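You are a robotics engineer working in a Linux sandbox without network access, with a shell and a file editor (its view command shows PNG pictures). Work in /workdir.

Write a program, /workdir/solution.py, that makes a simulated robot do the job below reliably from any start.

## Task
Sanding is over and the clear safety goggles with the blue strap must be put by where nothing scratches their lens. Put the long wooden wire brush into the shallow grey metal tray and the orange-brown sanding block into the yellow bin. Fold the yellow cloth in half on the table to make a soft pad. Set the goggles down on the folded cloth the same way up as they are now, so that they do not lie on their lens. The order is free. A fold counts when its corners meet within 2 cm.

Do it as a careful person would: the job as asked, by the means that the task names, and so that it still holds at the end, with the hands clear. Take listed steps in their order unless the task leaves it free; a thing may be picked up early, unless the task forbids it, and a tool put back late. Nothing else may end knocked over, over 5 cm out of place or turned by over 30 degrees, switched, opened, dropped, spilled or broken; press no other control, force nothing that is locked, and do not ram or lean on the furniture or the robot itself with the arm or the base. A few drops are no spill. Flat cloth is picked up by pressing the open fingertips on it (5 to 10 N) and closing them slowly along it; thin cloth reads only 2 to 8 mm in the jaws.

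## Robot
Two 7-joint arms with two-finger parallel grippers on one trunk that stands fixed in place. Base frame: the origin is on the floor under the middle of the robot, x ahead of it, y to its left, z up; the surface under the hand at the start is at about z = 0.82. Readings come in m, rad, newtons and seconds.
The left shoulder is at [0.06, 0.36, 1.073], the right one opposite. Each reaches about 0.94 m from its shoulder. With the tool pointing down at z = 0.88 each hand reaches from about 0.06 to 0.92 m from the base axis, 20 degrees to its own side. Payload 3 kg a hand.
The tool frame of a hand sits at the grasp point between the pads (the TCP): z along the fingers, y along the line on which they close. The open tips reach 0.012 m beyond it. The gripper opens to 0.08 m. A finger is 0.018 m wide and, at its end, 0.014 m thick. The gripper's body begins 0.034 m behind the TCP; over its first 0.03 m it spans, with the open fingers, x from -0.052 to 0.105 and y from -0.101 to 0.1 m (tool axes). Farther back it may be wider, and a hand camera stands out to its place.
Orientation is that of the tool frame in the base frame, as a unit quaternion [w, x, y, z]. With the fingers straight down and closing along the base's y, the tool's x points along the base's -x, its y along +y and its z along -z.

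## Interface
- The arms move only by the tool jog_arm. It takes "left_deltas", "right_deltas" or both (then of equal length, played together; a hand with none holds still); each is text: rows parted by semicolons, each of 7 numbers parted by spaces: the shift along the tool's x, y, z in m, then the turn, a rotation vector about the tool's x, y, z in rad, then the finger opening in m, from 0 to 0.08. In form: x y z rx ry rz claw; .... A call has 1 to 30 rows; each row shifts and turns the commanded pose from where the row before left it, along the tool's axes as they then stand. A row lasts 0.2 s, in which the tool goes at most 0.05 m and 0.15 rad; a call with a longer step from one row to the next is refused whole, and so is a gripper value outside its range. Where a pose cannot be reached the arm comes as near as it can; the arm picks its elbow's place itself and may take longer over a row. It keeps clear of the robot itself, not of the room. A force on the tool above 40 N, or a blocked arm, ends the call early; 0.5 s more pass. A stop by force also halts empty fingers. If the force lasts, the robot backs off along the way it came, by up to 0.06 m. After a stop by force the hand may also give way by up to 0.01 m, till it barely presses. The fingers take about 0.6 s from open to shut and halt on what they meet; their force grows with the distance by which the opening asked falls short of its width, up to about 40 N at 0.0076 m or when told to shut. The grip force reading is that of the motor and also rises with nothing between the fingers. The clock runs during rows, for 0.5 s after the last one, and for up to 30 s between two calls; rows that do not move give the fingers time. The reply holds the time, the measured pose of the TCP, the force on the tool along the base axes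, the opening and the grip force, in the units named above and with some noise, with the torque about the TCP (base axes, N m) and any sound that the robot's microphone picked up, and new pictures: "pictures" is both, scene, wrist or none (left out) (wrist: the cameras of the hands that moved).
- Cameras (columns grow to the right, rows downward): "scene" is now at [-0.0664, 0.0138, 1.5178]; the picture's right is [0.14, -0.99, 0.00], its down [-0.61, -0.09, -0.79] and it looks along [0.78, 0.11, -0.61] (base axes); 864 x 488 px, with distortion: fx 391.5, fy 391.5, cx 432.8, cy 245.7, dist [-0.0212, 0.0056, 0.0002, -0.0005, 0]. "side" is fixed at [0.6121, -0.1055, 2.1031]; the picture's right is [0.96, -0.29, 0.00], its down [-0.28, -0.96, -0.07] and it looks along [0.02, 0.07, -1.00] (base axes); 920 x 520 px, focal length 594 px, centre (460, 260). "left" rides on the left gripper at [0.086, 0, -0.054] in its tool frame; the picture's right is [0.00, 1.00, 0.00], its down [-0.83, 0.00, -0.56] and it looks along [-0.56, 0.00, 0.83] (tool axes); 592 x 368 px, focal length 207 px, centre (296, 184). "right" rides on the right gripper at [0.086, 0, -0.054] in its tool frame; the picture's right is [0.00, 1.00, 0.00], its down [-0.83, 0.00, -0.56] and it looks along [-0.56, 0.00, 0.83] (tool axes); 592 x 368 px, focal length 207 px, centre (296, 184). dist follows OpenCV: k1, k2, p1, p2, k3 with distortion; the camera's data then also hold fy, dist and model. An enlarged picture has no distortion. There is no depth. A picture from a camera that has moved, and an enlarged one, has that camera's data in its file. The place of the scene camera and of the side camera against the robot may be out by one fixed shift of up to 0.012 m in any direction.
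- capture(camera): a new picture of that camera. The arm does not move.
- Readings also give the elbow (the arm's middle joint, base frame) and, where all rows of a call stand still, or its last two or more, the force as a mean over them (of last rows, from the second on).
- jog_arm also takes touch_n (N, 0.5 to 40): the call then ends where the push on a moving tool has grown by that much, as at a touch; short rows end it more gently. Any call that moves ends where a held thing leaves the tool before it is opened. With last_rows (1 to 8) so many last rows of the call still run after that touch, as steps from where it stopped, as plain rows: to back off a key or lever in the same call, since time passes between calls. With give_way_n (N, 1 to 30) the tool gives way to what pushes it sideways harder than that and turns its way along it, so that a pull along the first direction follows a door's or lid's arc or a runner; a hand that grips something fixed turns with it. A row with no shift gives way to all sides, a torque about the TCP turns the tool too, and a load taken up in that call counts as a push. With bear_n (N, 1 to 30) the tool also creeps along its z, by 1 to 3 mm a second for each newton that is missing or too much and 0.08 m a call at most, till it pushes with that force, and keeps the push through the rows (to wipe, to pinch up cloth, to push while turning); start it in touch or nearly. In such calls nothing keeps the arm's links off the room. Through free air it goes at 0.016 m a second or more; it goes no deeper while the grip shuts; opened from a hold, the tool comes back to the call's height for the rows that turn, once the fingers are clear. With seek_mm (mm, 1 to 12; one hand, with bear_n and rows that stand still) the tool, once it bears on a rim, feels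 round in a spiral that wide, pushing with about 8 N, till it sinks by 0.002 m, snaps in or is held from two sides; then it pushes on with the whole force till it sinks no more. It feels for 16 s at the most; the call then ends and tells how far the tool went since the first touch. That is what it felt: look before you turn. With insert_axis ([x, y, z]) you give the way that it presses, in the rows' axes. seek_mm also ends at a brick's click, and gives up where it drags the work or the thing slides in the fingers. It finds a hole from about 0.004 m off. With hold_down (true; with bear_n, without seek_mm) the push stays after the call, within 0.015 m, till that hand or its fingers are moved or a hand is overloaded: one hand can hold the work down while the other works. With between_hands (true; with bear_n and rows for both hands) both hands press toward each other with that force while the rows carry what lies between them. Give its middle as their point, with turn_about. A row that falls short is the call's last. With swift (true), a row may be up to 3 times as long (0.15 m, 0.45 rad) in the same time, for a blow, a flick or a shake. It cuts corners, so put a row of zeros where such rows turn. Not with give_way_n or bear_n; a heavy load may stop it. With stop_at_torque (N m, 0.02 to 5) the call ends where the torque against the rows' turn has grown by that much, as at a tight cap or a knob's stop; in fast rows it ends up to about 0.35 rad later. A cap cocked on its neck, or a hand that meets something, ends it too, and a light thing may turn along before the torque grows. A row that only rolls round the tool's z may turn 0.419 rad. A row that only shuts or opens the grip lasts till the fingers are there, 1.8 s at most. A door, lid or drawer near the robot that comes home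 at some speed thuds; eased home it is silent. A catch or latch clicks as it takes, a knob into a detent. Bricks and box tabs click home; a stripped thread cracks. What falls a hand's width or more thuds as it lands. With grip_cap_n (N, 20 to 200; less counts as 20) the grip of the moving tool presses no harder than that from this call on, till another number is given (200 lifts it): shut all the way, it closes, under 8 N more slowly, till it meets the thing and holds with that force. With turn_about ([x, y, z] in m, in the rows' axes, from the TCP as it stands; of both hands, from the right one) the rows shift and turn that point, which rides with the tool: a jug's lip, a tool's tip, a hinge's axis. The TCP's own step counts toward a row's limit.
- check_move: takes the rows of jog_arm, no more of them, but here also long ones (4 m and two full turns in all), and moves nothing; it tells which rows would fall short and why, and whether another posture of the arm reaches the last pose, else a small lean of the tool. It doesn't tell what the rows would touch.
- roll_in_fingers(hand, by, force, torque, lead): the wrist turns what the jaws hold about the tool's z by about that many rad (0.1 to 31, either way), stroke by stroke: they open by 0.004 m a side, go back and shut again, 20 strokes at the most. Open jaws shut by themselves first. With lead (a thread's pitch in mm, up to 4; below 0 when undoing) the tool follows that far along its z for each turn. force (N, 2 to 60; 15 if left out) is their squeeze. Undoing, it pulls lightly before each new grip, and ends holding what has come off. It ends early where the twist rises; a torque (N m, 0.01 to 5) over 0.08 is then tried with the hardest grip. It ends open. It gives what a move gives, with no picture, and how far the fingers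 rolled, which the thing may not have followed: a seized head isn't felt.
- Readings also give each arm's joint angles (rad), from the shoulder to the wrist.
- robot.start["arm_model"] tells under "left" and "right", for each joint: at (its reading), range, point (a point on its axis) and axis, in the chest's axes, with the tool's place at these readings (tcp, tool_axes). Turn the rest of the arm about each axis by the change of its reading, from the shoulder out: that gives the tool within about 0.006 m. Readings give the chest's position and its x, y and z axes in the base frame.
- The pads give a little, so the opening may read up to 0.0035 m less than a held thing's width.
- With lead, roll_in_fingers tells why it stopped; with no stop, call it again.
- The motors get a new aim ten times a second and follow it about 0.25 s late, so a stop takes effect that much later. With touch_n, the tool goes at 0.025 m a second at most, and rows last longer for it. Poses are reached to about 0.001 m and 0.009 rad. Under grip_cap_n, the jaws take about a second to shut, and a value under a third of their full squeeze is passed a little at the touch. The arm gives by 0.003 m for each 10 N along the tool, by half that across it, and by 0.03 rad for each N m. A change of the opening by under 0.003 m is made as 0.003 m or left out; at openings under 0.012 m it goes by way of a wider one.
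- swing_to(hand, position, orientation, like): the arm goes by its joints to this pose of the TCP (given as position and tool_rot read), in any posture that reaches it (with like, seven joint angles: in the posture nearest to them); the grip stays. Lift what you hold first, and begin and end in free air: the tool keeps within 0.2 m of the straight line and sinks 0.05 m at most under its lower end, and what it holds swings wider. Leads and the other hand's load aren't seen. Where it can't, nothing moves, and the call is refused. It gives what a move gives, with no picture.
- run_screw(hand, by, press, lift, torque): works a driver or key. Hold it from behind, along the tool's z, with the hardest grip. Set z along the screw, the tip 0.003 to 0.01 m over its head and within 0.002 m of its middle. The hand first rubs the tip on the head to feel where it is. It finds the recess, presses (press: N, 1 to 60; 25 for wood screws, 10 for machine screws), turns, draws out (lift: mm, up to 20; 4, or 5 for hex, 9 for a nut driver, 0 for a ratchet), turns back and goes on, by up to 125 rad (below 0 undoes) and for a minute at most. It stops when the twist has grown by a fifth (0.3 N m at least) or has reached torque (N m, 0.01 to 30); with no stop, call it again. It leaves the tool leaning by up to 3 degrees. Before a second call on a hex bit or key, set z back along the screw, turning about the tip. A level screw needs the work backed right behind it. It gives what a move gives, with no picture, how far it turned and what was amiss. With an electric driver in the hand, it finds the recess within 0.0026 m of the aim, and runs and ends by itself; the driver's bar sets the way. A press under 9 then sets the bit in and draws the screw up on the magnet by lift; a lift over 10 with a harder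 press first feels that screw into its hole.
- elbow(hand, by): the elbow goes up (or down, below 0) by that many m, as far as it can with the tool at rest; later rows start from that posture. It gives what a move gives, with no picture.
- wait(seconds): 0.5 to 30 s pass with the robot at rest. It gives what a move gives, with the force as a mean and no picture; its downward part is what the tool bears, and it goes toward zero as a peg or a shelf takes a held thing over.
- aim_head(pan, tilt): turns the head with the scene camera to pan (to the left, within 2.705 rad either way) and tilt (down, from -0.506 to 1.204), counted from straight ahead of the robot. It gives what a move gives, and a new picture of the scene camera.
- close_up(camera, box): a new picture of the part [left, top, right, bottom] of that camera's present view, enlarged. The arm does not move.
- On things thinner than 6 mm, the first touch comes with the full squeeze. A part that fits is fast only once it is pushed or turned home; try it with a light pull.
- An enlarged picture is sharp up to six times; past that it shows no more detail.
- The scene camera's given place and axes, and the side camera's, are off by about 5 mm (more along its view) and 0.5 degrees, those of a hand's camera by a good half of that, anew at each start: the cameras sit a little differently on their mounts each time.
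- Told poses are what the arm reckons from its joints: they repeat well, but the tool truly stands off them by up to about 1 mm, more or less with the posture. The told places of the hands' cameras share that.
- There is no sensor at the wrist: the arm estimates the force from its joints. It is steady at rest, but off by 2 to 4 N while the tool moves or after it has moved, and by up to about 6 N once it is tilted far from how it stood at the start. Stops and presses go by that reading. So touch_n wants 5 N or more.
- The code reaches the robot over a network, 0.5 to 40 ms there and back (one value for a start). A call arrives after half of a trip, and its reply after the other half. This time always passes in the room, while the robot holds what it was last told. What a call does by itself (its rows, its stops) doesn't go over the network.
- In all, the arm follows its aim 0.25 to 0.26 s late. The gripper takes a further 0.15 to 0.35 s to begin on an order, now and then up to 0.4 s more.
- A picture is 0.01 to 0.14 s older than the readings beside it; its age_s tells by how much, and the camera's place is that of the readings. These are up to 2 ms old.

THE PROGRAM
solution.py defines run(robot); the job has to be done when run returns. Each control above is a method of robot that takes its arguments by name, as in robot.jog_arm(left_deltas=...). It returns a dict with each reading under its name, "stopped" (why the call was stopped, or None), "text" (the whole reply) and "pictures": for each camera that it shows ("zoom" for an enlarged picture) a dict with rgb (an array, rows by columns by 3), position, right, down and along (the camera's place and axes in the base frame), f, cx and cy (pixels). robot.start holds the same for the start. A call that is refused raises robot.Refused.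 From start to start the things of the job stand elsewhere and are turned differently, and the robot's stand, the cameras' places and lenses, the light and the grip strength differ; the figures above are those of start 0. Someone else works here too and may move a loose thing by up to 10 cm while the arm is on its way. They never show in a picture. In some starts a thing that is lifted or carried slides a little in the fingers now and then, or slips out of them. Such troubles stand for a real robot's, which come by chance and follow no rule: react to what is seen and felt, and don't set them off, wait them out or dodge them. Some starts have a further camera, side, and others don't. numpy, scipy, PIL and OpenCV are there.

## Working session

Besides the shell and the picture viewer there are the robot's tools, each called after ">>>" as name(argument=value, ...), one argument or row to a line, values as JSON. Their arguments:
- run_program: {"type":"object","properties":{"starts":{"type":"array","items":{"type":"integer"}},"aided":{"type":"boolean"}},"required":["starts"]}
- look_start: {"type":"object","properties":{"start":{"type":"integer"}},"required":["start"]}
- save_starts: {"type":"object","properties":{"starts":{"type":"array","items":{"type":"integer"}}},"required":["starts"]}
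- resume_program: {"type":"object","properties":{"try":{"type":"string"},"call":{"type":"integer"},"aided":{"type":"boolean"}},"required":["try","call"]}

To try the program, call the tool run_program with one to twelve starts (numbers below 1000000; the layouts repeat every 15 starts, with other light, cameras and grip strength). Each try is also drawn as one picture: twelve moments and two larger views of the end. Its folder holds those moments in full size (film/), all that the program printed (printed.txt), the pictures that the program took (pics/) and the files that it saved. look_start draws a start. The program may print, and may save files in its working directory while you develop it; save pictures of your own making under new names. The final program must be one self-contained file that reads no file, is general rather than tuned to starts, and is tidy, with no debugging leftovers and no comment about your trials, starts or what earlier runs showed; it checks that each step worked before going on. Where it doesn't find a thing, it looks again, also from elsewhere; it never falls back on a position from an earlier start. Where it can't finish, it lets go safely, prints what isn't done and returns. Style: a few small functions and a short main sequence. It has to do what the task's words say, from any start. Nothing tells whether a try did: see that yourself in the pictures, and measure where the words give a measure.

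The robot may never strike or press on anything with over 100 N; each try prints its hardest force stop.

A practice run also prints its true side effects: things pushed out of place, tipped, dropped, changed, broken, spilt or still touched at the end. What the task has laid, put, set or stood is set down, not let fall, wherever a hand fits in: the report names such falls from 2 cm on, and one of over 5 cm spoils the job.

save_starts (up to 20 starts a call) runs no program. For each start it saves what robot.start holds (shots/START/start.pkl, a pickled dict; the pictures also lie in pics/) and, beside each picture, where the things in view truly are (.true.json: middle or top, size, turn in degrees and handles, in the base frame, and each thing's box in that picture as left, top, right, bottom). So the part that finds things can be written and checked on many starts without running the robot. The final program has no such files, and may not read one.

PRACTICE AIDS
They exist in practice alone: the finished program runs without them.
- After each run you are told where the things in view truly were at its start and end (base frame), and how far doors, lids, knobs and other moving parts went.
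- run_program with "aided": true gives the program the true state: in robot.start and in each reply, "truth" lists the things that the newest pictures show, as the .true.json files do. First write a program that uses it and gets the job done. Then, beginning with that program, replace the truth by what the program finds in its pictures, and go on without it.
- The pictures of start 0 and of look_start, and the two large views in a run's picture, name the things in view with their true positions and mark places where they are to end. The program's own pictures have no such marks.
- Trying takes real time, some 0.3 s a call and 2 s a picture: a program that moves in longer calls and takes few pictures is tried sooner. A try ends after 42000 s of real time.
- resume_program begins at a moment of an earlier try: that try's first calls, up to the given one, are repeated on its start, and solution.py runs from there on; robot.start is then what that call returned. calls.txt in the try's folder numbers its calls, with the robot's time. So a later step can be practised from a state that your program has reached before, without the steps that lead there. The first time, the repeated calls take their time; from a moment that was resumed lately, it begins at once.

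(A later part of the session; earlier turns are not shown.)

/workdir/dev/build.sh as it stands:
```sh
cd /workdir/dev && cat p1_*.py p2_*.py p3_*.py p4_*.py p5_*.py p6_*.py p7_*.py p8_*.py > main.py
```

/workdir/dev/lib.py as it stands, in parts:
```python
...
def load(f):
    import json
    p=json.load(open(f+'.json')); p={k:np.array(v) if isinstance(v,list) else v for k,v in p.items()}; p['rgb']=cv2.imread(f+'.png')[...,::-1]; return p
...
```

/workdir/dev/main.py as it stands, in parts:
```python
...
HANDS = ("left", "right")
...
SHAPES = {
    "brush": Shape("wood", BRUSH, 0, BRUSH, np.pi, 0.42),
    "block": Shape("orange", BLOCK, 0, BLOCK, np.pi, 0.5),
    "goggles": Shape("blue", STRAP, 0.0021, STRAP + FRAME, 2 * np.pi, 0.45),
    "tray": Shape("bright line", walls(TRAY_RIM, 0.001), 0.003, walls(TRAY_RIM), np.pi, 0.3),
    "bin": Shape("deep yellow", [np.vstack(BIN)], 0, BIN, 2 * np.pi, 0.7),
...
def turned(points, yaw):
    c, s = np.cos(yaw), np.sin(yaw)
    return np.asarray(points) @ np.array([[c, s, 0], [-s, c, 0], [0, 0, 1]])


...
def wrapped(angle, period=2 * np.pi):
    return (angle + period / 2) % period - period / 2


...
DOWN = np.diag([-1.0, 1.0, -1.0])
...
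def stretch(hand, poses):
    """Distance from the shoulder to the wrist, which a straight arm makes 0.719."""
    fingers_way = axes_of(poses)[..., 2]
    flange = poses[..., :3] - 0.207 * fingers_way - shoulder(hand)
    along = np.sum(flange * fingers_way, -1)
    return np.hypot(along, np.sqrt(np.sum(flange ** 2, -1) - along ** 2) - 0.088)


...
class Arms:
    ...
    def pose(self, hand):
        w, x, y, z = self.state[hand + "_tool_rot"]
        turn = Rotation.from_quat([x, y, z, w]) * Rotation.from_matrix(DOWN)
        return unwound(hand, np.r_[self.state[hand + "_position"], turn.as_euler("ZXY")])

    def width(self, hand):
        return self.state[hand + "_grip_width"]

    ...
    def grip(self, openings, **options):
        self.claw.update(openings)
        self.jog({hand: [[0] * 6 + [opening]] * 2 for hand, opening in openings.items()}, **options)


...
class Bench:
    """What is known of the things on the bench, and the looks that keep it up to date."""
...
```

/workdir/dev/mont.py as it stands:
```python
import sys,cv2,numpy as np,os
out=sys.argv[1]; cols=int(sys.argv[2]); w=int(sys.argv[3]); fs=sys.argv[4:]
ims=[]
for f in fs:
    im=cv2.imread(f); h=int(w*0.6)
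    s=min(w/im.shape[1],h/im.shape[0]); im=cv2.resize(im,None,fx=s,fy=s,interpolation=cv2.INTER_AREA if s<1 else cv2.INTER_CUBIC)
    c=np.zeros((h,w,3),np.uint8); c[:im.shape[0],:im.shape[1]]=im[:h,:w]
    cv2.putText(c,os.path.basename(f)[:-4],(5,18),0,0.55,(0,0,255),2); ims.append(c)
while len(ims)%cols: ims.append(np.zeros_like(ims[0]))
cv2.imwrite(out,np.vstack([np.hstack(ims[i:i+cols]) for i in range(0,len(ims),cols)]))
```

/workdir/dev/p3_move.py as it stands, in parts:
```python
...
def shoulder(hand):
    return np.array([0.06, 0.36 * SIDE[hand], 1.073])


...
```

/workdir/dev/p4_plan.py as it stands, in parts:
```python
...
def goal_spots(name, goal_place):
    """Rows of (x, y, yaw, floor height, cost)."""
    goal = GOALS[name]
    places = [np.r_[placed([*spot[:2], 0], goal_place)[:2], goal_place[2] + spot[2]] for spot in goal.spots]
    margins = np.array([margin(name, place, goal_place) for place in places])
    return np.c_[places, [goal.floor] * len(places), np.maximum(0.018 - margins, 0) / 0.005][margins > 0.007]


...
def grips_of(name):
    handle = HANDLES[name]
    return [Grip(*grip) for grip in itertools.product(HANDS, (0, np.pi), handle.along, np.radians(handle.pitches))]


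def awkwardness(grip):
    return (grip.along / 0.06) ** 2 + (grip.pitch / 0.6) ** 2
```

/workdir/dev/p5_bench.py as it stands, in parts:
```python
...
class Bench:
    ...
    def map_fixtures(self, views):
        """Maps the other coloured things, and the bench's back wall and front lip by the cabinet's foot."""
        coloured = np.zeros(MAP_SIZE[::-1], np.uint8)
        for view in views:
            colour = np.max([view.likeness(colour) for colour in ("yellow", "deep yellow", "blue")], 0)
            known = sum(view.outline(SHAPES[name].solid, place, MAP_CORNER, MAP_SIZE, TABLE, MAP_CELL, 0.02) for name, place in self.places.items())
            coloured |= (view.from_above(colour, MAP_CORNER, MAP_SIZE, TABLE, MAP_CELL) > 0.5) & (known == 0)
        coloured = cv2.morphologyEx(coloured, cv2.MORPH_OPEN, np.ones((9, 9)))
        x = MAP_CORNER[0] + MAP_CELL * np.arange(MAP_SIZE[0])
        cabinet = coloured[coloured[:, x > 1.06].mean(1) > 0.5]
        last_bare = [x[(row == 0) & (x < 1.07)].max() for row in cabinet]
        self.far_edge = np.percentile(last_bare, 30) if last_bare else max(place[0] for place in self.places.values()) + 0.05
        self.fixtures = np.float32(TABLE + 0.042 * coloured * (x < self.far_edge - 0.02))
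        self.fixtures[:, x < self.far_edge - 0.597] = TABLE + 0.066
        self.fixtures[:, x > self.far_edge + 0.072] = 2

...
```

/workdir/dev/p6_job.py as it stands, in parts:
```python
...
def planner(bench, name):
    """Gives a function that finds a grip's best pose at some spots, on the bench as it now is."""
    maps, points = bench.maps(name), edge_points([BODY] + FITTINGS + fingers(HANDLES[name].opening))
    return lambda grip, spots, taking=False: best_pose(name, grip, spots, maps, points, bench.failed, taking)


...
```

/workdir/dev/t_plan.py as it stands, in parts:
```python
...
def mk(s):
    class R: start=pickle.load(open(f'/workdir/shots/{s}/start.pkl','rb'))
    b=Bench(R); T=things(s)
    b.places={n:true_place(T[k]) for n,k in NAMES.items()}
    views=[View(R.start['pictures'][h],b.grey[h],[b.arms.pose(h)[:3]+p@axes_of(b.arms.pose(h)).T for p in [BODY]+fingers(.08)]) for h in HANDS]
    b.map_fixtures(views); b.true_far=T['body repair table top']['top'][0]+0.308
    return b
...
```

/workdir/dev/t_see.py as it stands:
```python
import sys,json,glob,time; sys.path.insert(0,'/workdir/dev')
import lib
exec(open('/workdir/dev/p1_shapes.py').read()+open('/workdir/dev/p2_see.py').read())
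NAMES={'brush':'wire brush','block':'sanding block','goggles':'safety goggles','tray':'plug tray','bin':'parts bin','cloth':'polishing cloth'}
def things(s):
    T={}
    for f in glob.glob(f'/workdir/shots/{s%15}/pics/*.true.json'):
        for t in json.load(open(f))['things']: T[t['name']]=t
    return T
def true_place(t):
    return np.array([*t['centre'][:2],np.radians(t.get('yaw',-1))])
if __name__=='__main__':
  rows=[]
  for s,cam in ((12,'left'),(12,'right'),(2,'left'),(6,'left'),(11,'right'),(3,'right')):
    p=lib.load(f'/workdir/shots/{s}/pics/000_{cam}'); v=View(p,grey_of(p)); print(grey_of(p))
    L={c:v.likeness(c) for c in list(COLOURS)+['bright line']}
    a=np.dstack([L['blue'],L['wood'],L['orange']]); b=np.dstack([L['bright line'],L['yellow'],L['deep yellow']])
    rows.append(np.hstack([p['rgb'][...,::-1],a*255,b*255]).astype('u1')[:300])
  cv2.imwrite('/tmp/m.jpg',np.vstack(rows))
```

```bash
cd /workdir; cat solution.py
```

```text
import sys; sys.path.insert(0,'/workdir/dev')
from lib import *
import time
def run(robot):
    b=Bot(robot); t0=time.time(); lay=layout(robot); rng=np.random.default_rng(lay+100)
    sc=robot.start['pictures']['scene']
    C=np.array(b.truth['polishing cloth']['own_corners']); fr,fl,nl,nr=C
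    def look(tag):
        b.zoom('scene',sc,C.mean(0)+[0,0,0.03],60)
        t=b.truth['polishing cloth']; c=np.array(t['own_corners'])
        print(tag,np.round((c-C)[:,0]*1000),'gap',np.round(1000*np.linalg.norm((c[:2]-c[[3,2]]),axis=1)),t['top_z'],t['lies_open'],[b.last[h+'_grip_width'] for h in HANDS],[b.last[h+'_ft_force'][1] for h in HANDS])
    up=np.array([0,0,1.]); X=np.array([1.,0,0]); Y={'left':np.array([0,1.,0]),'right':np.array([0,-1.,0])}
    st=[0,0.002,0.004][lay%3]; iy=0.025; n=10; w=[0.06,0.075][lay//3%2]
    print('st',st,'w',w)
    R={'left':down(D(-90)),'right':down(D(90))}
    P={'left':(fl+nl)/2+[0,-iy,0],'right':(fr+nr)/2+[0,iy,0]}
    for h in HANDS: P[h][:2]+=rng.uniform(-0.003,0.003,2)
    b.move({h:[(P[h]+up*0.15,R[h],w),(P[h]+up*0.016,R[h],w)] for h in HANDS})
    r=b.move({h:[(b.pose(h)[0],b.pose(h)[1],w)] for h in HANDS},nmin=5,bear_n=8)
    rows='; '.join(f'0 0 0 0 0 {0.003*(-1)**k} {w*(1-k/n):.4f}' for k in range(1,n+1))+'; 0 0 0 0 0 0 0'
    r=b.note(robot.jog_arm(left_deltas=rows,right_deltas=rows,bear_n=8,pictures='wrist')); b.claw={h:0 for h in HANDS}
    look('closed')
    P={h:P[h]+Y[h]*st for h in HANDS}
    b.move({h:[(P[h]+up*0.145,R[h],0.0),(P[h]+up*0.145-X*0.11,R[h],0.0)] for h in HANDS},step=0.015,hold=4,pictures='wrist')
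    look('lift')
    b.move({h:[(P[h]+up*z+X*x,R[h],0.0) for x,z in ((-0.09,0.125),(-0.03,0.104),(0.03,0.064),(0.075,0.03),(0.09,0.024))] for h in HANDS},step=0.012,pictures='wrist')
    b.move({h:[(b.pose(h)[0],R[h],0.05)] for h in HANDS},nmin=1)
    b.move({h:[(b.pose(h)[0]+up*0.12+Y[h]*0.05-X*0.045,R[h],0.08)] for h in HANDS},step=0.03,pictures='wrist')
    look('up')
```

```bash
cd /workdir && sh dev/build.sh && time python3 dev/t_plan.py 'range(15)'; python3 dev/mont.py /tmp/m.jpg 3 640 $(for s in 0 2 6 7 12 13 1 11 4; do echo shots/$s/pics/000_scene.png; done)
```

```text
== 0 far err -0.006
   block take 10.8 r s-36 ypr [-30. -12.  10.] z 26 r0.702 -> goal  7.4 r s-36 ypr [ 23. -12. -10.] z 51 r0.651 (0.4s)
   brush take  3.0 l s-53 ypr [ 51. -15.   0.] z 25 r0.671 -> goal  2.0 l s-53 ypr [-66. -15.   0.] z 29 r0.696 (0.1s)
   goggl take  0.0 l s  0 ypr [-69.   0.   0.] z 66 r0.515 -> goal  0.0 l s  0 ypr [179.   0.   0.] z 70 r0.616 (0.0s)
== 1 far err -0.008
   block take  5.9 r s-36 ypr [ 47. -12.  -5.] z 23 r0.704 -> goal  4.1 r s-36 ypr [ 28. -12.   0.] z 34 r0.683 (0.1s)
   brush take  5.0 l s-53 ypr [-37. -15.   0.] z 25 r0.665 -> goal  3.0 l s-53 ypr [-78. -15.   8.] z 29 r0.707 (0.0s)
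   goggl take  0.0 l s  0 ypr [-26.   0.   0.] z 66 r0.490 -> goal  0.0 l s  0 ypr [-1.  0.  0.] z 70 r0.615 (0.0s)
== 2 far err -0.006
   block take  8.4 r s-36 ypr [70.  0.  0.] z 23 r0.624 -> goal  8.0 r s-36 ypr [ 43.   0. -10.] z 51 r0.535 (0.9s)
   brush take  3.4 l s-53 ypr [-35. -15.   0.] z 25 r0.638 -> goal  2.4 l s-53 ypr [-66. -15.   0.] z 29 r0.703 (0.1s)
   goggl take  0.0 l s  0 ypr [-113.    0.    0.] z 66 r0.348 -> goal  0.0 l s  0 ypr [-1.  0.  0.] z 70 r0.601 (0.0s)
== 3 far err -0.004
   block take  3.5 r s 36 ypr [163.  20.   0.] z 24 r0.694 -> RELAY [ 0.67 -0.12]  2.1 r s 36 ypr [-180.   20.    0.] z 24 r0.480 (1.1s)
   block take  5.4 r s 36 ypr [ 0.  0. -5.] z 23 r0.544 -> goal  3.9 r s 36 ypr [-79.   0.   5.] z 27 r0.585 (0.3s)
   brush take  0.9 l s  0 ypr [-105.  -15.    8.] z 25 r0.675 -> goal  0.4 l s  0 ypr [-114.  -15.    0.] z 29 r0.660 (0.1s)
   goggl take  0.0 l s  0 ypr [-46.   0.   0.] z 66 r0.432 -> goal  0.0 l s  0 ypr [179.   0.   0.] z 70 r0.546 (0.0s)
== 4 far err -0.012
   block take  1.8 r s 36 ypr [-39.   0.   5.] z 23 r0.690 -> goal  0.8 r s 36 ypr [-20.   0.   0.] z 29 r0.643 (0.4s)
   brush take  0.7 l s-27 ypr [ 27. -15.   0.] z 25 r0.658 -> goal  0.4 l s-27 ypr [-66. -15.   0.] z 29 r0.667 (0.1s)
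   goggl take  0.0 l s  0 ypr [-143.    0.    0.] z 66 r0.291 -> goal  0.0 l s  0 ypr [-1.  0.  0.] z 70 r0.546 (0.0s)
== 5 far err 0.002
   block take  3.7 r s 36 ypr [129.   0. -10.] z 24 r0.708 -> goal  0.6 r s 36 ypr [-84.   0.   0.] z 29 r0.597 (0.2s)
   brush take  0.5 l s  0 ypr [ 26. -15.   0.] z 25 r0.644 -> goal  0.4 l s  0 ypr [-66. -15.   0.] z 29 r0.660 (0.1s)
   goggl take  0.0 l s  0 ypr [-33.   0.   0.] z 66 r0.344 -> goal  0.0 l s  0 ypr [179.   0.   0.] z 70 r0.547 (0.0s)
== 6 far err -0.01
   block take  8.4 r s 24 ypr [ 34. -12.   0.] z 23 r0.691 -> goal  7.8 r s 24 ypr [ 41. -12. -10.] z 50 r0.617 (0.6s)
   brush take  3.4 l s 80 ypr [  5. -15.   0.] z 25 r0.691 -> goal  1.2 l s 80 ypr [-90. -15.   0.] z 29 r0.666 (0.0s)
   goggl take  0.0 l s  0 ypr [17.  0.  0.] z 66 r0.382 -> goal  0.0 l s  0 ypr [-1.  0.  0.] z 70 r0.616 (0.0s)
== 7 far err -0.008
   block take  8.0 r s  0 ypr [77.  0.  0.] z 23 r0.523 -> goal  8.0 r s  0 ypr [ 69.   0. -10.] z 51 r0.660 (0.8s)
   brush take  0.4 l s  0 ypr [-73.   0.   0.] z 25 r0.628 -> goal  0.4 l s  0 ypr [-114.    0.    0.] z 29 r0.633 (0.1s)
   goggl take  0.0 l s  0 ypr [24.  0.  0.] z 66 r0.362 -> goal  0.0 l s  0 ypr [179.   0.   0.] z 70 r0.478 (0.0s)
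== 8 far err -0.004
   block take  0.9 r s 36 ypr [46. 10.  0.] z 23 r0.669 -> goal  0.4 r s 36 ypr [ 3. 10.  0.] z 27 r0.642 (0.3s)
   brush take  0.4 l s  0 ypr [-39.   0.   0.] z 25 r0.620 -> goal  0.4 l s  0 ypr [-114.    0.    0.] z 29 r0.677 (0.2s)
   goggl take  0.0 l s  0 ypr [2. 0. 0.] z 66 r0.461 -> goal  0.0 l s  0 ypr [179.   0.   0.] z 70 r0.478 (0.0s)
== 9 far err -0.012
   block take  2.7 r s-36 ypr [106.   0.  -5.] z 23 r0.705 -> goal  0.8 r s-36 ypr [-7.  0.  0.] z 29 r0.612 (0.2s)
   brush take  0.5 l s  0 ypr [ -8. -15.   0.] z 25 r0.648 -> goal  0.4 l s  0 ypr [-66. -15.   0.] z 29 r0.661 (0.1s)
   goggl take  0.0 l s  0 ypr [-12.   0.   0.] z 66 r0.447 -> goal  0.0 l s  0 ypr [179.   0.   0.] z 70 r0.505 (0.0s)
== 10 far err -0.002
   block take  1.1 r s 36 ypr [-46.  10.   0.] z 23 r0.523 -> goal  0.7 r s 36 ypr [-3. 10.  0.] z 27 r0.682 (0.5s)
   brush take  0.4 l s  0 ypr [-88.   0.   0.] z 25 r0.638 -> goal  0.4 l s  0 ypr [-114.    0.    0.] z 29 r0.623 (0.2s)
   goggl take  0.0 l s  0 ypr [3. 0. 0.] z 66 r0.404 -> goal  0.0 l s  0 ypr [179.   0.   0.] z 70 r0.478 (0.0s)
== 11 far err -0.01
   block take  3.5 r s 24 ypr [-177.   30.    0.] z 23 r0.685 -> RELAY [ 0.82 -0.22]  2.4 r s 24 ypr [120.  30.   0.] z 23 r0.654 (0.4s)
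   block take 10.8 r s 12 ypr [-60.  10.   5.] z 23 r0.676 -> goal 10.5 r s 12 ypr [ 92.  10. -20.] z 39 r0.712 (0.6s)
   brush take  3.5 r s 53 ypr [-163.   24.    0.] z 25 r0.701 -> goal  1.3 r s 53 ypr [102.  24.   0.] z 29 r0.518 (0.1s)
   goggl take  0.0 l s  0 ypr [-12.   0.   0.] z 66 r0.500 -> goal  0.0 l s  0 ypr [179.   0.   0.] z 70 r0.609 (0.0s)
== 12 far err 0.0
   block take  9.1 r s 24 ypr [ 60. -12.   0.] z 23 r0.659 -> goal  8.8 r s 24 ypr [ 67. -12.  -5.] z 56 r0.509 (1.0s)
   brush take  1.4 l s 27 ypr [-82. -15.   8.] z 25 r0.690 -> goal  0.4 l s 27 ypr [-114.  -15.    0.] z 29 r0.592 (0.1s)
   goggl take  0.0 l s  0 ypr [-39.   0.   0.] z 66 r0.414 -> goal  0.0 l s  0 ypr [179.   0.   0.] z 70 r0.478 (0.0s)
== 13 far err -0.014
   block no grip reaches the block
   brush take  2.3 l s-27 ypr [-14. -15.   0.] z 25 r0.654 -> goal  1.9 l s-27 ypr [-66. -15.   0.] z 29 r0.710 (0.1s)
   goggl take  0.0 l s  0 ypr [-41.   0.   0.] z 66 r0.447 -> goal  0.0 l s  0 ypr [179.   0.   0.] z 70 r0.604 (0.0s)
== 14 far err -0.004
   block take  1.2 r s 36 ypr [97.  0.  0.] z 23 r0.616 -> goal  0.8 r s 36 ypr [-24.   0.   0.] z 29 r0.658 (0.4s)
   brush take  3.3 l s 53 ypr [ 21. -15.  -8.] z 25 r0.697 -> goal  1.3 l s 53 ypr [-78. -15.   0.] z 29 r0.686 (0.1s)
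   goggl take  0.0 l s  0 ypr [-148.    0.    0.] z 66 r0.345 -> goal  0.0 l s  0 ypr [-1.  0.  0.] z 70 r0.604 (0.0s)
real	0m12.730s
user	0m12.417s
sys	0m0.285s
```

View /tmp/m.jpg

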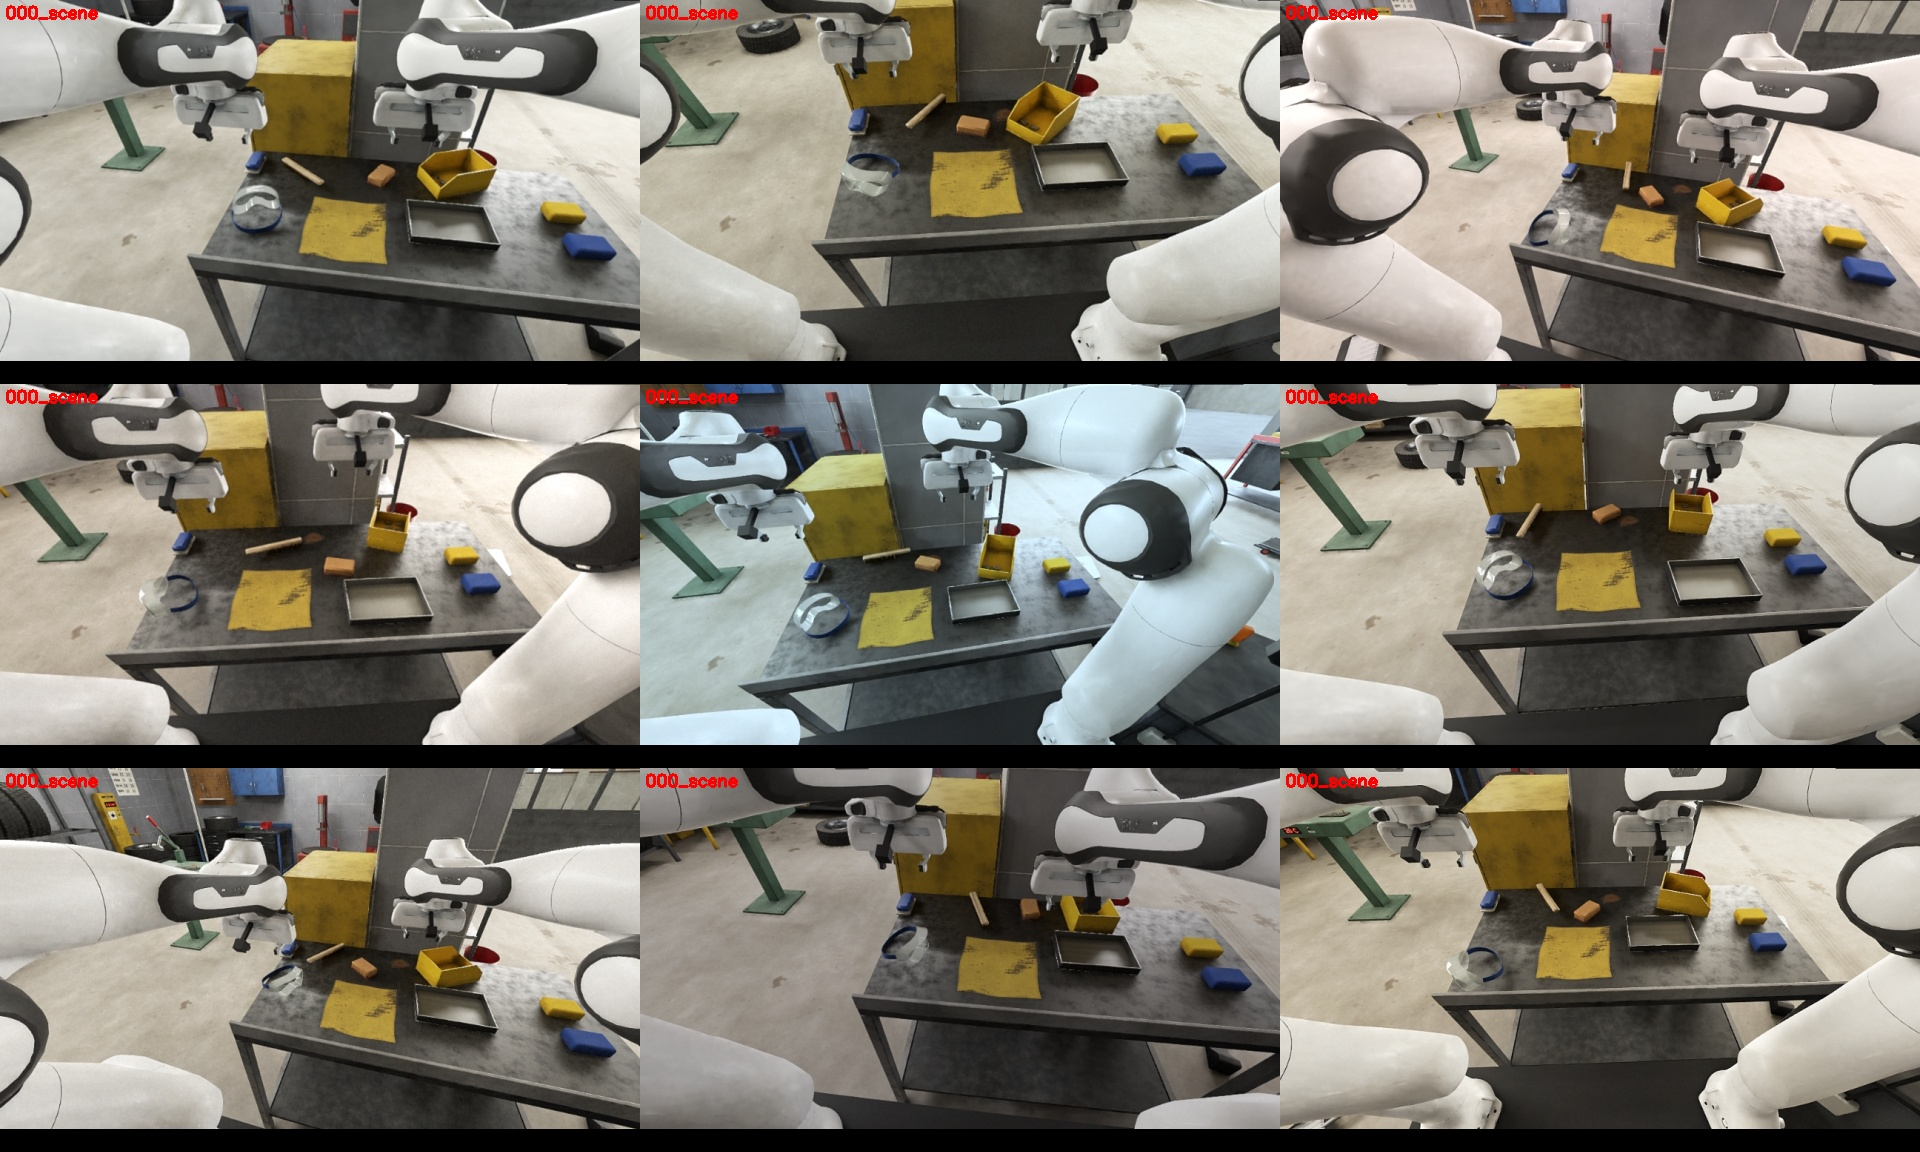

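```bash
cd /workdir && cat > /tmp/dbg.py <<'E'
import sys; sys.path.insert(0,'/workdir/dev')
from t_plan import *
for s in (0,1,2,3,6,7,11,12,13):
    b=mk(s); name='block'
    bp=b.places['bin']
    print('==',s,'bin',bp[:2].round(3),round(np.degrees(bp[2])),'dist',round(np.linalg.norm(bp[:2]-shoulder('right')[:2]),3),'block',b.places[name][:2].round(3),round(np.degrees(b.places[name][2])),'far',round(b.true_far,3))
    best=planner(b,name); there=goal_spots(name,bp)
    L=sorted((best(g,there) for g in grips_of(name)),key=lambda p:p.cost+awkwardness(p.grip))
    for p in L[:4]:
        if p.pose is not None: print('    ',f(p), 'spot',turned(np.r_[p.spot[:2]-bp[:2],0],-bp[2])[:2].round(3),round(np.degrees(wrapped(p.spot[2]-bp[2]))))
E
python3 /tmp/dbg.py; python3 - <<'E'
import json,glob
for f in glob.glob('/workdir/shots/0/pics/*scene*.true.json'):
    for t in json.load(open(f))['things']: print({k:v for k,v in t.items() if k not in('box',)})
E
```

```text
== 0 bin [ 0.896 -0.365] -157 dist 0.836 block [ 0.88  -0.091] -30 far 1.018
      7.9 r s-36 ypr [ 23.   0. -15.] z 50 r0.687 spot [ 0.    -0.024] -180
      7.9 r s 36 ypr [ 23.   0. -15.] z 50 r0.687 spot [ 0.    -0.024] 0
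      8.1 r s-12 ypr [ 23. -12. -10.] z 55 r0.678 spot [ 0.    -0.024] -180
      8.1 r s 12 ypr [ 23. -12. -10.] z 55 r0.678 spot [ 0.    -0.024] 0
== 1 bin [ 0.888 -0.324] 28 dist 0.829 block [0.83  0.042] 47 far 1.018
      2.9 r s 24 ypr [ 28. -12.   0.] z 29 r0.685 spot [-0.005 -0.012] -180
      2.9 r s-24 ypr [ 28. -12.   0.] z 29 r0.685 spot [-0.005 -0.012] 0
      3.1 r s 36 ypr [28.  0. -5.] z 27 r0.706 spot [-0.    -0.012] -180
      3.1 r s-36 ypr [28.  0. -5.] z 27 r0.706 spot [-0.    -0.012] 0
== 2 bin [ 0.756 -0.341] -137 dist 0.696 block [ 0.744 -0.091] 70 far 0.918
      8.0 r s 36 ypr [ 43.   0. -10.] z 51 r0.535 spot [ 0.    -0.036] 0
      8.0 r s-36 ypr [ 43.   0. -10.] z 51 r0.535 spot [ 0.    -0.036] -180
      8.3 r s 36 ypr [ 43.  10. -10.] z 52 r0.563 spot [ 0.    -0.036] 0
      8.3 r s-36 ypr [ 43.  10. -10.] z 52 r0.563 spot [ 0.    -0.036] -180
== 3 bin [ 0.784 -0.283] -79 dist 0.728 block [ 0.871 -0.073] 163 far 0.968
      3.9 r s-36 ypr [-79.   0.   5.] z 27 r0.585 spot [-0.    -0.036] 0
      3.9 r s 36 ypr [-79.   0.   5.] z 27 r0.585 spot [-0.    -0.036] -180
      4.7 r s-36 ypr [-79.  10.   0.] z 27 r0.604 spot [-0.005 -0.036] 0
      4.7 r s 36 ypr [-79.  10.   0.] z 27 r0.604 spot [-0.005 -0.036] -180
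== 6 bin [ 0.827 -0.309] 41 dist 0.769 block [0.813 0.016] -146 far 1.018
      4.0 r s 36 ypr [41.  0.  5.] z 33 r0.660 spot [-0.005 -0.   ] -180
      4.0 r s-36 ypr [41.  0.  5.] z 33 r0.660 spot [-0.005 -0.   ] 0
      4.4 r s 36 ypr [41. 10.  0.] z 27 r0.678 spot [-0.005 -0.   ] -180
      4.4 r s-36 ypr [41. 10.  0.] z 27 r0.678 spot [-0.005 -0.   ] 0
== 7 bin [ 0.829 -0.351] 69 dist 0.769 block [ 0.618 -0.112] 77 far 0.918
      8.0 r s  0 ypr [ 69.   0. -10.] z 51 r0.660 spot [ 0.    -0.012] 0
      8.0 r s  0 ypr [ 69.   0. -10.] z 51 r0.660 spot [ 0.    -0.012] -180
      8.0 r s-12 ypr [ 69.   0. -10.] z 51 r0.656 spot [ 0.    -0.012] 0
      8.0 r s 12 ypr [ 69.   0. -10.] z 51 r0.656 spot [ 0.    -0.012] -180
== 11 bin [ 0.898 -0.417] 92 dist 0.84 block [ 0.926 -0.196] -177 far 1.018
     10.5 r s-12 ypr [ 92.  10. -20.] z 39 r0.712 spot [ 0.    -0.024] 0
     10.5 r s 12 ypr [ 92.  10. -20.] z 39 r0.712 spot [ 0.    -0.024] -180
     10.5 r s 24 ypr [ 92.  10. -20.] z 39 r0.713 spot [ 0.    -0.024] -180
     10.5 r s-24 ypr [ 92.  10. -20.] z 39 r0.713 spot [ 0.    -0.024] 0
== 12 bin [ 0.731 -0.334] -113 dist 0.672 block [0.774 0.001] -120 far 0.918
      8.4 r s-12 ypr [67.  0. -5.] z 54 r0.530 spot [-0.    -0.036] -180
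      8.4 r s 12 ypr [67.  0. -5.] z 54 r0.530 spot [-0.    -0.036] 0
      8.8 r s  0 ypr [67. 10. -5.] z 56 r0.553 spot [-0.    -0.036] -180
      8.8 r s  0 ypr [67. 10. -5.] z 56 r0.553 spot [-0.    -0.036] 0
== 13 bin [ 0.88  -0.427] 75 dist 0.823 block [ 0.908 -0.081] -57 far 0.968
      5.8 r s-12 ypr [-105.   20.   15.] z 32 r0.706 spot [-0.    -0.024] -180
      5.8 r s 12 ypr [-105.   20.   15.] z 32 r0.706 spot [-0.    -0.024] 0
      7.9 r s-12 ypr [-105.   10.   15.] z 40 r0.707 spot [-0.    -0.024] -180
      7.9 r s 12 ypr [-105.   10.   15.] z 40 r0.707 spot [-0.    -0.024] 0
{'name': 'wire brush', 'centre': [0.852, 0.223, 0.839], 'size': [0.23, 0.028, 0.038], 'yaw': 51.0, 'tilt': 0, 'foot_top_z': [0.82, 0.858]}
{'name': 'silver plug tray', 'top': [0.644, -0.3, 0.824], 'size': [0.238, 0.148], 'yaw': 90.0}
{'name': 'sanding block', 'centre': [0.88, -0.091, 0.837], 'size': [0.112, 0.068, 0.035], 'yaw': -30.0, 'tilt': 0, 'foot_top_z': [0.82, 0.855]}
{'name': 'parts bin', 'centre': [0.896, -0.365, 0.87], 'size': [0.15, 0.22, 0.1], 'yaw': -157.0, 'tilt': 0, 'foot_top_z': [0.82, 0.92]}
{'name': 'polishing cloth', 'centre': [0.599, 0.031, 0.821], 'corners': [[0.473, 0.162, 0.821], [0.469, -0.098, 0.821], [0.732, -0.105, 0.821], [0.736, 0.155, 0.821]], 'top_z': 0.821, 'own_corners': [[0.732, -0.105, 0.821], [0.736, 0.155, 0.821], [0.473, 0.162, 0.821], [0.469, -0.098, 0.821]], 'lies_open': 1.0}
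{'name': 'body repair table top', 'top': [0.71, -0.2, 0.82], 'size': [1.26, 0.59], 'yaw': 90.0}
{'name': 'safety goggles', 'centre': [0.609, 0.33, 0.857], 'size': [0.164, 0.159, 0.076], 'yaw': 111.0, 'tilt': 1, 'foot_top_z': [0.819, 0.896]}
{'name': 'plug tray', 'centre': [0.644, -0.3, 0.837], 'size': [0.26, 0.17, 0.035], 'yaw': 90.0, 'tilt': 0, 'foot_top_z': [0.82, 0.855]}
```

```bash
cd /workdir && sed -i 's/known = sum(view.outline(SHAPES\[name\].solid, place/known = sum(view.outline([np.vstack(SHAPES[name].solid)], place/' dev/p5_bench.py && sh dev/build.sh && python3 dev/t_plan.py 'range(15)' | grep -v -e brush -e goggl; python3 /tmp/dbg.py | grep -A4 -e '== 11' -e '== 13'
```

```text
== 0 far err -0.006
   block take  6.0 r s-24 ypr [-30. -12.  10.] z 26 r0.709 -> goal  2.3 r s-24 ypr [ 23. -12.   0.] z 33 r0.675 (0.1s)
== 1 far err -0.008
   block take  5.9 r s-36 ypr [ 47. -12.  -5.] z 23 r0.704 -> goal  4.1 r s-36 ypr [ 28. -12.   0.] z 34 r0.683 (0.1s)
== 2 far err -0.006
   block take  0.9 r s-36 ypr [70. 10.  0.] z 23 r0.648 -> goal  0.4 r s-36 ypr [43. 10.  0.] z 27 r0.601 (0.2s)
== 3 far err -0.004
   block take  7.1 r s 36 ypr [-17. -12.   5.] z 29 r0.702 -> goal  2.6 r s 36 ypr [101. -12.  -5.] z 33 r0.610 (1.2s)
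== 4 far err -0.012
   block take  1.8 r s 36 ypr [-39.   0.   5.] z 23 r0.690 -> goal  0.8 r s 36 ypr [-20.   0.   0.] z 29 r0.643 (0.3s)
== 5 far err 0.002
   block take  3.6 r s 36 ypr [129.   0. -10.] z 24 r0.708 -> goal  0.5 r s 36 ypr [96.  0.  0.] z 29 r0.617 (0.2s)
== 6 far err -0.01
   block take  3.5 r s 24 ypr [ 34. -12.   0.] z 23 r0.691 -> goal  2.9 r s 24 ypr [ 41. -12.   0.] z 29 r0.635 (0.2s)
== 7 far err -0.008
   block take  1.3 r s-36 ypr [77.  0.  5.] z 23 r0.517 -> goal  0.8 r s-36 ypr [69.  0.  0.] z 29 r0.680 (0.2s)
== 8 far err -0.004
   block take  0.9 r s 36 ypr [46. 10.  0.] z 23 r0.669 -> goal  0.4 r s 36 ypr [ 3. 10.  0.] z 27 r0.642 (0.2s)
== 9 far err -0.012
   block take  2.7 r s-36 ypr [106.   0.  -5.] z 23 r0.705 -> goal  0.8 r s-36 ypr [-7.  0.  0.] z 29 r0.612 (0.2s)
== 10 far err -0.002
   block take  1.1 r s 36 ypr [-46.  10.   0.] z 23 r0.523 -> goal  0.7 r s 36 ypr [-3. 10.  0.] z 27 r0.682 (0.6s)
== 11 far err -0.01
   block take  3.5 r s 24 ypr [-177.   30.    0.] z 23 r0.685 -> RELAY [ 0.82 -0.22]  2.4 r s 24 ypr [120.  30.   0.] z 23 r0.654 (0.4s)
   block take 10.8 r s 12 ypr [-60.  10.   5.] z 23 r0.676 -> goal 10.5 r s 12 ypr [ 92.  10. -20.] z 39 r0.712 (0.6s)
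== 12 far err 0.0
   block take  1.2 r s 36 ypr [60.  0.  0.] z 23 r0.683 -> goal  0.8 r s 36 ypr [67.  0.  0.] z 29 r0.558 (0.2s)
== 13 far err -0.014
   block no grip reaches the block
== 14 far err -0.004
   block take  1.2 r s 36 ypr [97.  0.  0.] z 23 r0.616 -> goal  0.8 r s 36 ypr [-24.   0.   0.] z 29 r0.658 (0.4s)
== 11 bin [ 0.898 -0.417] 92 dist 0.84 block [ 0.926 -0.196] -177 far 1.018
     10.5 r s-12 ypr [ 92.  10. -20.] z 39 r0.712 spot [ 0.    -0.024] 0
     10.5 r s 12 ypr [ 92.  10. -20.] z 39 r0.712 spot [ 0.    -0.024] -180
     10.5 r s 24 ypr [ 92.  10. -20.] z 39 r0.713 spot [ 0.    -0.024] -180
     10.5 r s-24 ypr [ 92.  10. -20.] z 39 r0.713 spot [ 0.    -0.024] 0
--
== 13 bin [ 0.88  -0.427] 75 dist 0.823 block [ 0.908 -0.081] -57 far 0.968
      4.4 r s-36 ypr [ 75.   0. -15.] z 29 r0.704 spot [-0.    -0.024] 0
      4.4 r s 36 ypr [ 75.   0. -15.] z 29 r0.704 spot [-0.    -0.024] -180
      5.1 r s-36 ypr [ 75.  10. -15.] z 30 r0.710 spot [-0.    -0.024] 0
      5.1 r s 36 ypr [ 75.  10. -15.] z 30 r0.710 spot [-0.    -0.024] -180
```

```bash
cd /workdir && df -h . | tail -1 && ls runs/009*/pics | head -8 && head -c 600 runs/009_start15/calls.txt 2>/dev/null; ls runs | tail -3
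cat > dev/devlog.py <<'E'


# ---- development logging
import pickle, time as _time
_N={'brush':'wire brush','block':'sanding block','goggles':'safety goggles','tray':'plug tray','bin':'parts bin','cloth':'polishing cloth','pad':'polishing cloth'}
class _L: n=0; truth={}; f=None; t=0; views=[]; cur={}
def _log(*a):
    print(f'[{_L.n:3d} {_L.t:5.1f}]',*a,file=_L.f,flush=True)
def _fp(p): return ' '.join(f'{v*1000:.0f}' for v in p[:3])+' ypr '+' '.join(f'{v:.0f}' for v in np.degrees(wrapped(p[[3,5,4]])))
class _Spy:
    def __init__(s,r):
        s._r=r; s.start=r.start; s.Refused=r.Refused; s._t(r.start)
    def _t(s,r):
        _L.cur={t['name']:t for t in r.get('truth') or []}; _L.truth.update(_L.cur); _L.t=r.get('t',_L.t)
    def __getattr__(s,k):
        def call(**kw):
            r=getattr(s._r,k)(**kw); _L.n+=1; s._t(r)
            if k=='jog_arm':
                o=[]
                for h in HANDS:
                    if h+'_deltas' in kw:
                        w,x,y,z=r[h+'_tool_rot']; p=np.r_[r[h+'_position'],(Rotation.from_quat([x,y,z,w])*Rotation.from_matrix(DOWN)).as_euler('ZXY')]
                        o.append(f"{h[0]}x{kw[h+'_deltas'].count(';')+1} {_fp(p)} w{r[h+'_grip_width']*1000:.1f} F{np.round(r[h+'_ft_force']).astype(int).tolist()} j{np.round(r[h+'_joint angles'],1).tolist()}")
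                extra=[l for l in r['text'].splitlines() if any(w in l.lower() for w in('sound','heard','short','thud'))]
                _log(' | '.join(o),{a:b for a,b in kw.items() if 'deltas' not in a} or '',r['stopped'] or '',*extra)
            elif k!='capture': _log(k,kw if k!='check_move' else '',r.get('stopped') or '')
            return r
        return call
def _tp(name):
    t=_L.cur.get(_N[name])
    if not t: return None
    return np.array([*t['centre'][:2],np.radians(t.get('yaw',0))]),t
_locate=locate
def locate(view,name,near,radius,*a,**k):
    fit,place=_locate(view,name,near,radius,*a,**k); t=_tp(name); e=''
    if t: e=f"err {np.round((place-t[0])[:2]*1000)} {np.degrees(wrapped(place[2]-t[0][2],SHAPES[name].period)):.0f} tilt {t[1].get('tilt')} z {t[1].get('foot_top_z')}"
    _log(f'   fit {name} {fit:.2f} r{radius} {np.round(place[:2]*1000)} {np.degrees(wrapped(place[2])):.0f}',e)
    return fit,place
_view=Bench.view
def _v(self,hand):
    v=_view(self,hand); _log(' view',hand)
    _L.views.append(dict(n=_L.n,hand=hand,pose=self.arms.pose(hand),width=self.arms.width(hand),grey=self.grey[hand],truth=_L.cur,places=dict(self.places),held={h:(l.name,l.parts) for h,l in self.held.items()}))
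    pickle.dump(_L.views,open('views.pkl','wb'))
    return v
Bench.view=_v
def _wrap(name):
    f=globals()[name]
    def g(*a,**k):
        t0=_time.process_time()
        try: r=f(*a,**k)
        except Trouble as e: _log(name,'TROUBLE',e); raise
        if isinstance(r,Plan): _log(f'  {name} cost {r.cost:.1f} {r.grip.hand} s{r.grip.along*1000:.0f} {_fp(r.pose)} r{stretch(r.grip.hand,r.pose):.3f}','RELAY' if name=='plan_taking' and r.spot is not None else '',f'{_time.process_time()-t0:.1f}s')
        else: _log(name,'done',[x for x in a if isinstance(x,str)])
        return r
    globals()[name]=g
for _k in ('plan_taking','plan_putting','take','put','let_go','put_away','fold','pinch','drag'):
    if _k in globals(): _wrap(_k)
_run=run
def run(robot):
    _L.f=open('log.txt','w')
    _run(_Spy(robot))
    print('calls',_L.n,'t',_L.t,'cpu',round(_time.process_time()))
E
cat > dev/build.sh <<'E'
cd /workdir/dev && cat p1_*.py p2_*.py p3_*.py p4_*.py p5_*.py p6_*.py p7_*.py p8_*.py > main.py
if [ "$1" = dev ]; then cat main.py devlog.py > ../solution.py; fi
if [ "$1" = final ]; then cp main.py ../solution.py; fi
E
sh dev/build.sh dev && python3 -c "import solution" && rm -rf __pycache__
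```

```text
/dev/vda        252G  2.1G   80G   3% /
runs/009_start15/pics:
000_left.json
000_left.png
000_right.json
000_right.png
000_scene.json
000_scene.png
000_side.json
1 4.2 s jog_arm
2 5.7 s jog_arm
3 8.4 s jog_arm
4 8.5 s close_up
5 13.2 s jog_arm
6 13.3 s close_up
7 18.4 s jog_arm
8 19.9 s jog_arm
9 21.6 s jog_arm
10 21.6 s close_up
009_start20
009_start22
009_start23
```

>>> run_program(
  starts=[19],
  aided=true,
)

```text
start 19: the program ran to its end; ended at 935 s after 381 calls; force stops 0; side effects: none; picture: runs/012_start19/film.png
truly, at the start (base frame, m): wire brush middle [0.853, 0.219, 0.839], turned 27.0 degrees; silver plug tray top [0.617, -0.25, 0.824], turned 90.0 degrees; sanding block middle [0.762, 0.037, 0.837], turned 141.0 degrees; parts bin middle [0.828, -0.401, 0.87], turned -20.0 degrees; polishing cloth middle [0.549, 0.082, 0.821], its own corners [[0.682, -0.055, 0.821], [0.686, 0.206, 0.821], [0.423, 0.213, 0.821], [0.419, -0.048, 0.821]], 100% lying open; body repair table top top [0.66, -0.15, 0.82], turned 90.0 degrees; safety goggles middle [0.459, 0.414, 0.857], turned -143.0 degrees; plug tray middle [0.617, -0.25, 0.837], turned 90.0 degrees; felt pad middle [0.85, 0.48, 0.84], turned -180.0 degrees
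truly, at the end (base frame, m): wire brush middle [0.72, 0.139, 0.839], turned -90.0 degrees; silver plug tray top [0.617, -0.25, 0.824], turned 90.0 degrees; sanding block middle [0.819, -0.421, 0.847], turned 160.0 degrees; parts bin middle [0.828, -0.401, 0.87], turned -20.0 degrees; polishing cloth middle [0.598, 0.079, 0.823], its own corners [[0.539, -0.054, 0.821], [0.543, 0.206, 0.821], [0.536, 0.207, 0.823], [0.537, -0.052, 0.822]], 56% lying open; body repair table top top [0.66, -0.15, 0.82], turned 90.0 degrees; safety goggles middle [0.496, 0.381, 0.857], turned 179.0 degrees; car sponge middle [0.55, -0.65, 0.84]; car sponge middle [0.7, -0.65, 0.84]
brush: the plan keeps changing
brush: no pose to set the brush down
brush: no pose to set the brush down
brush: no pose to set the brush down
brush: no pose to set the brush down
brush: no pose to set the brush down
brush: the hand met something on its way down to the brush
Not done: brush into the tray (the hand met something on its way down to the brush)
goggles: the plan keeps changing
goggles: the plan keeps changing
goggles: cannot see the goggles
goggles: cannot see the goggles
goggles: cannot see the goggles
goggles: cannot see the goggles
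goggles: cannot see the goggles
Not done: goggles onto the cloth (cannot see the goggles)
calls 381 t 935.1 cpu 194
```

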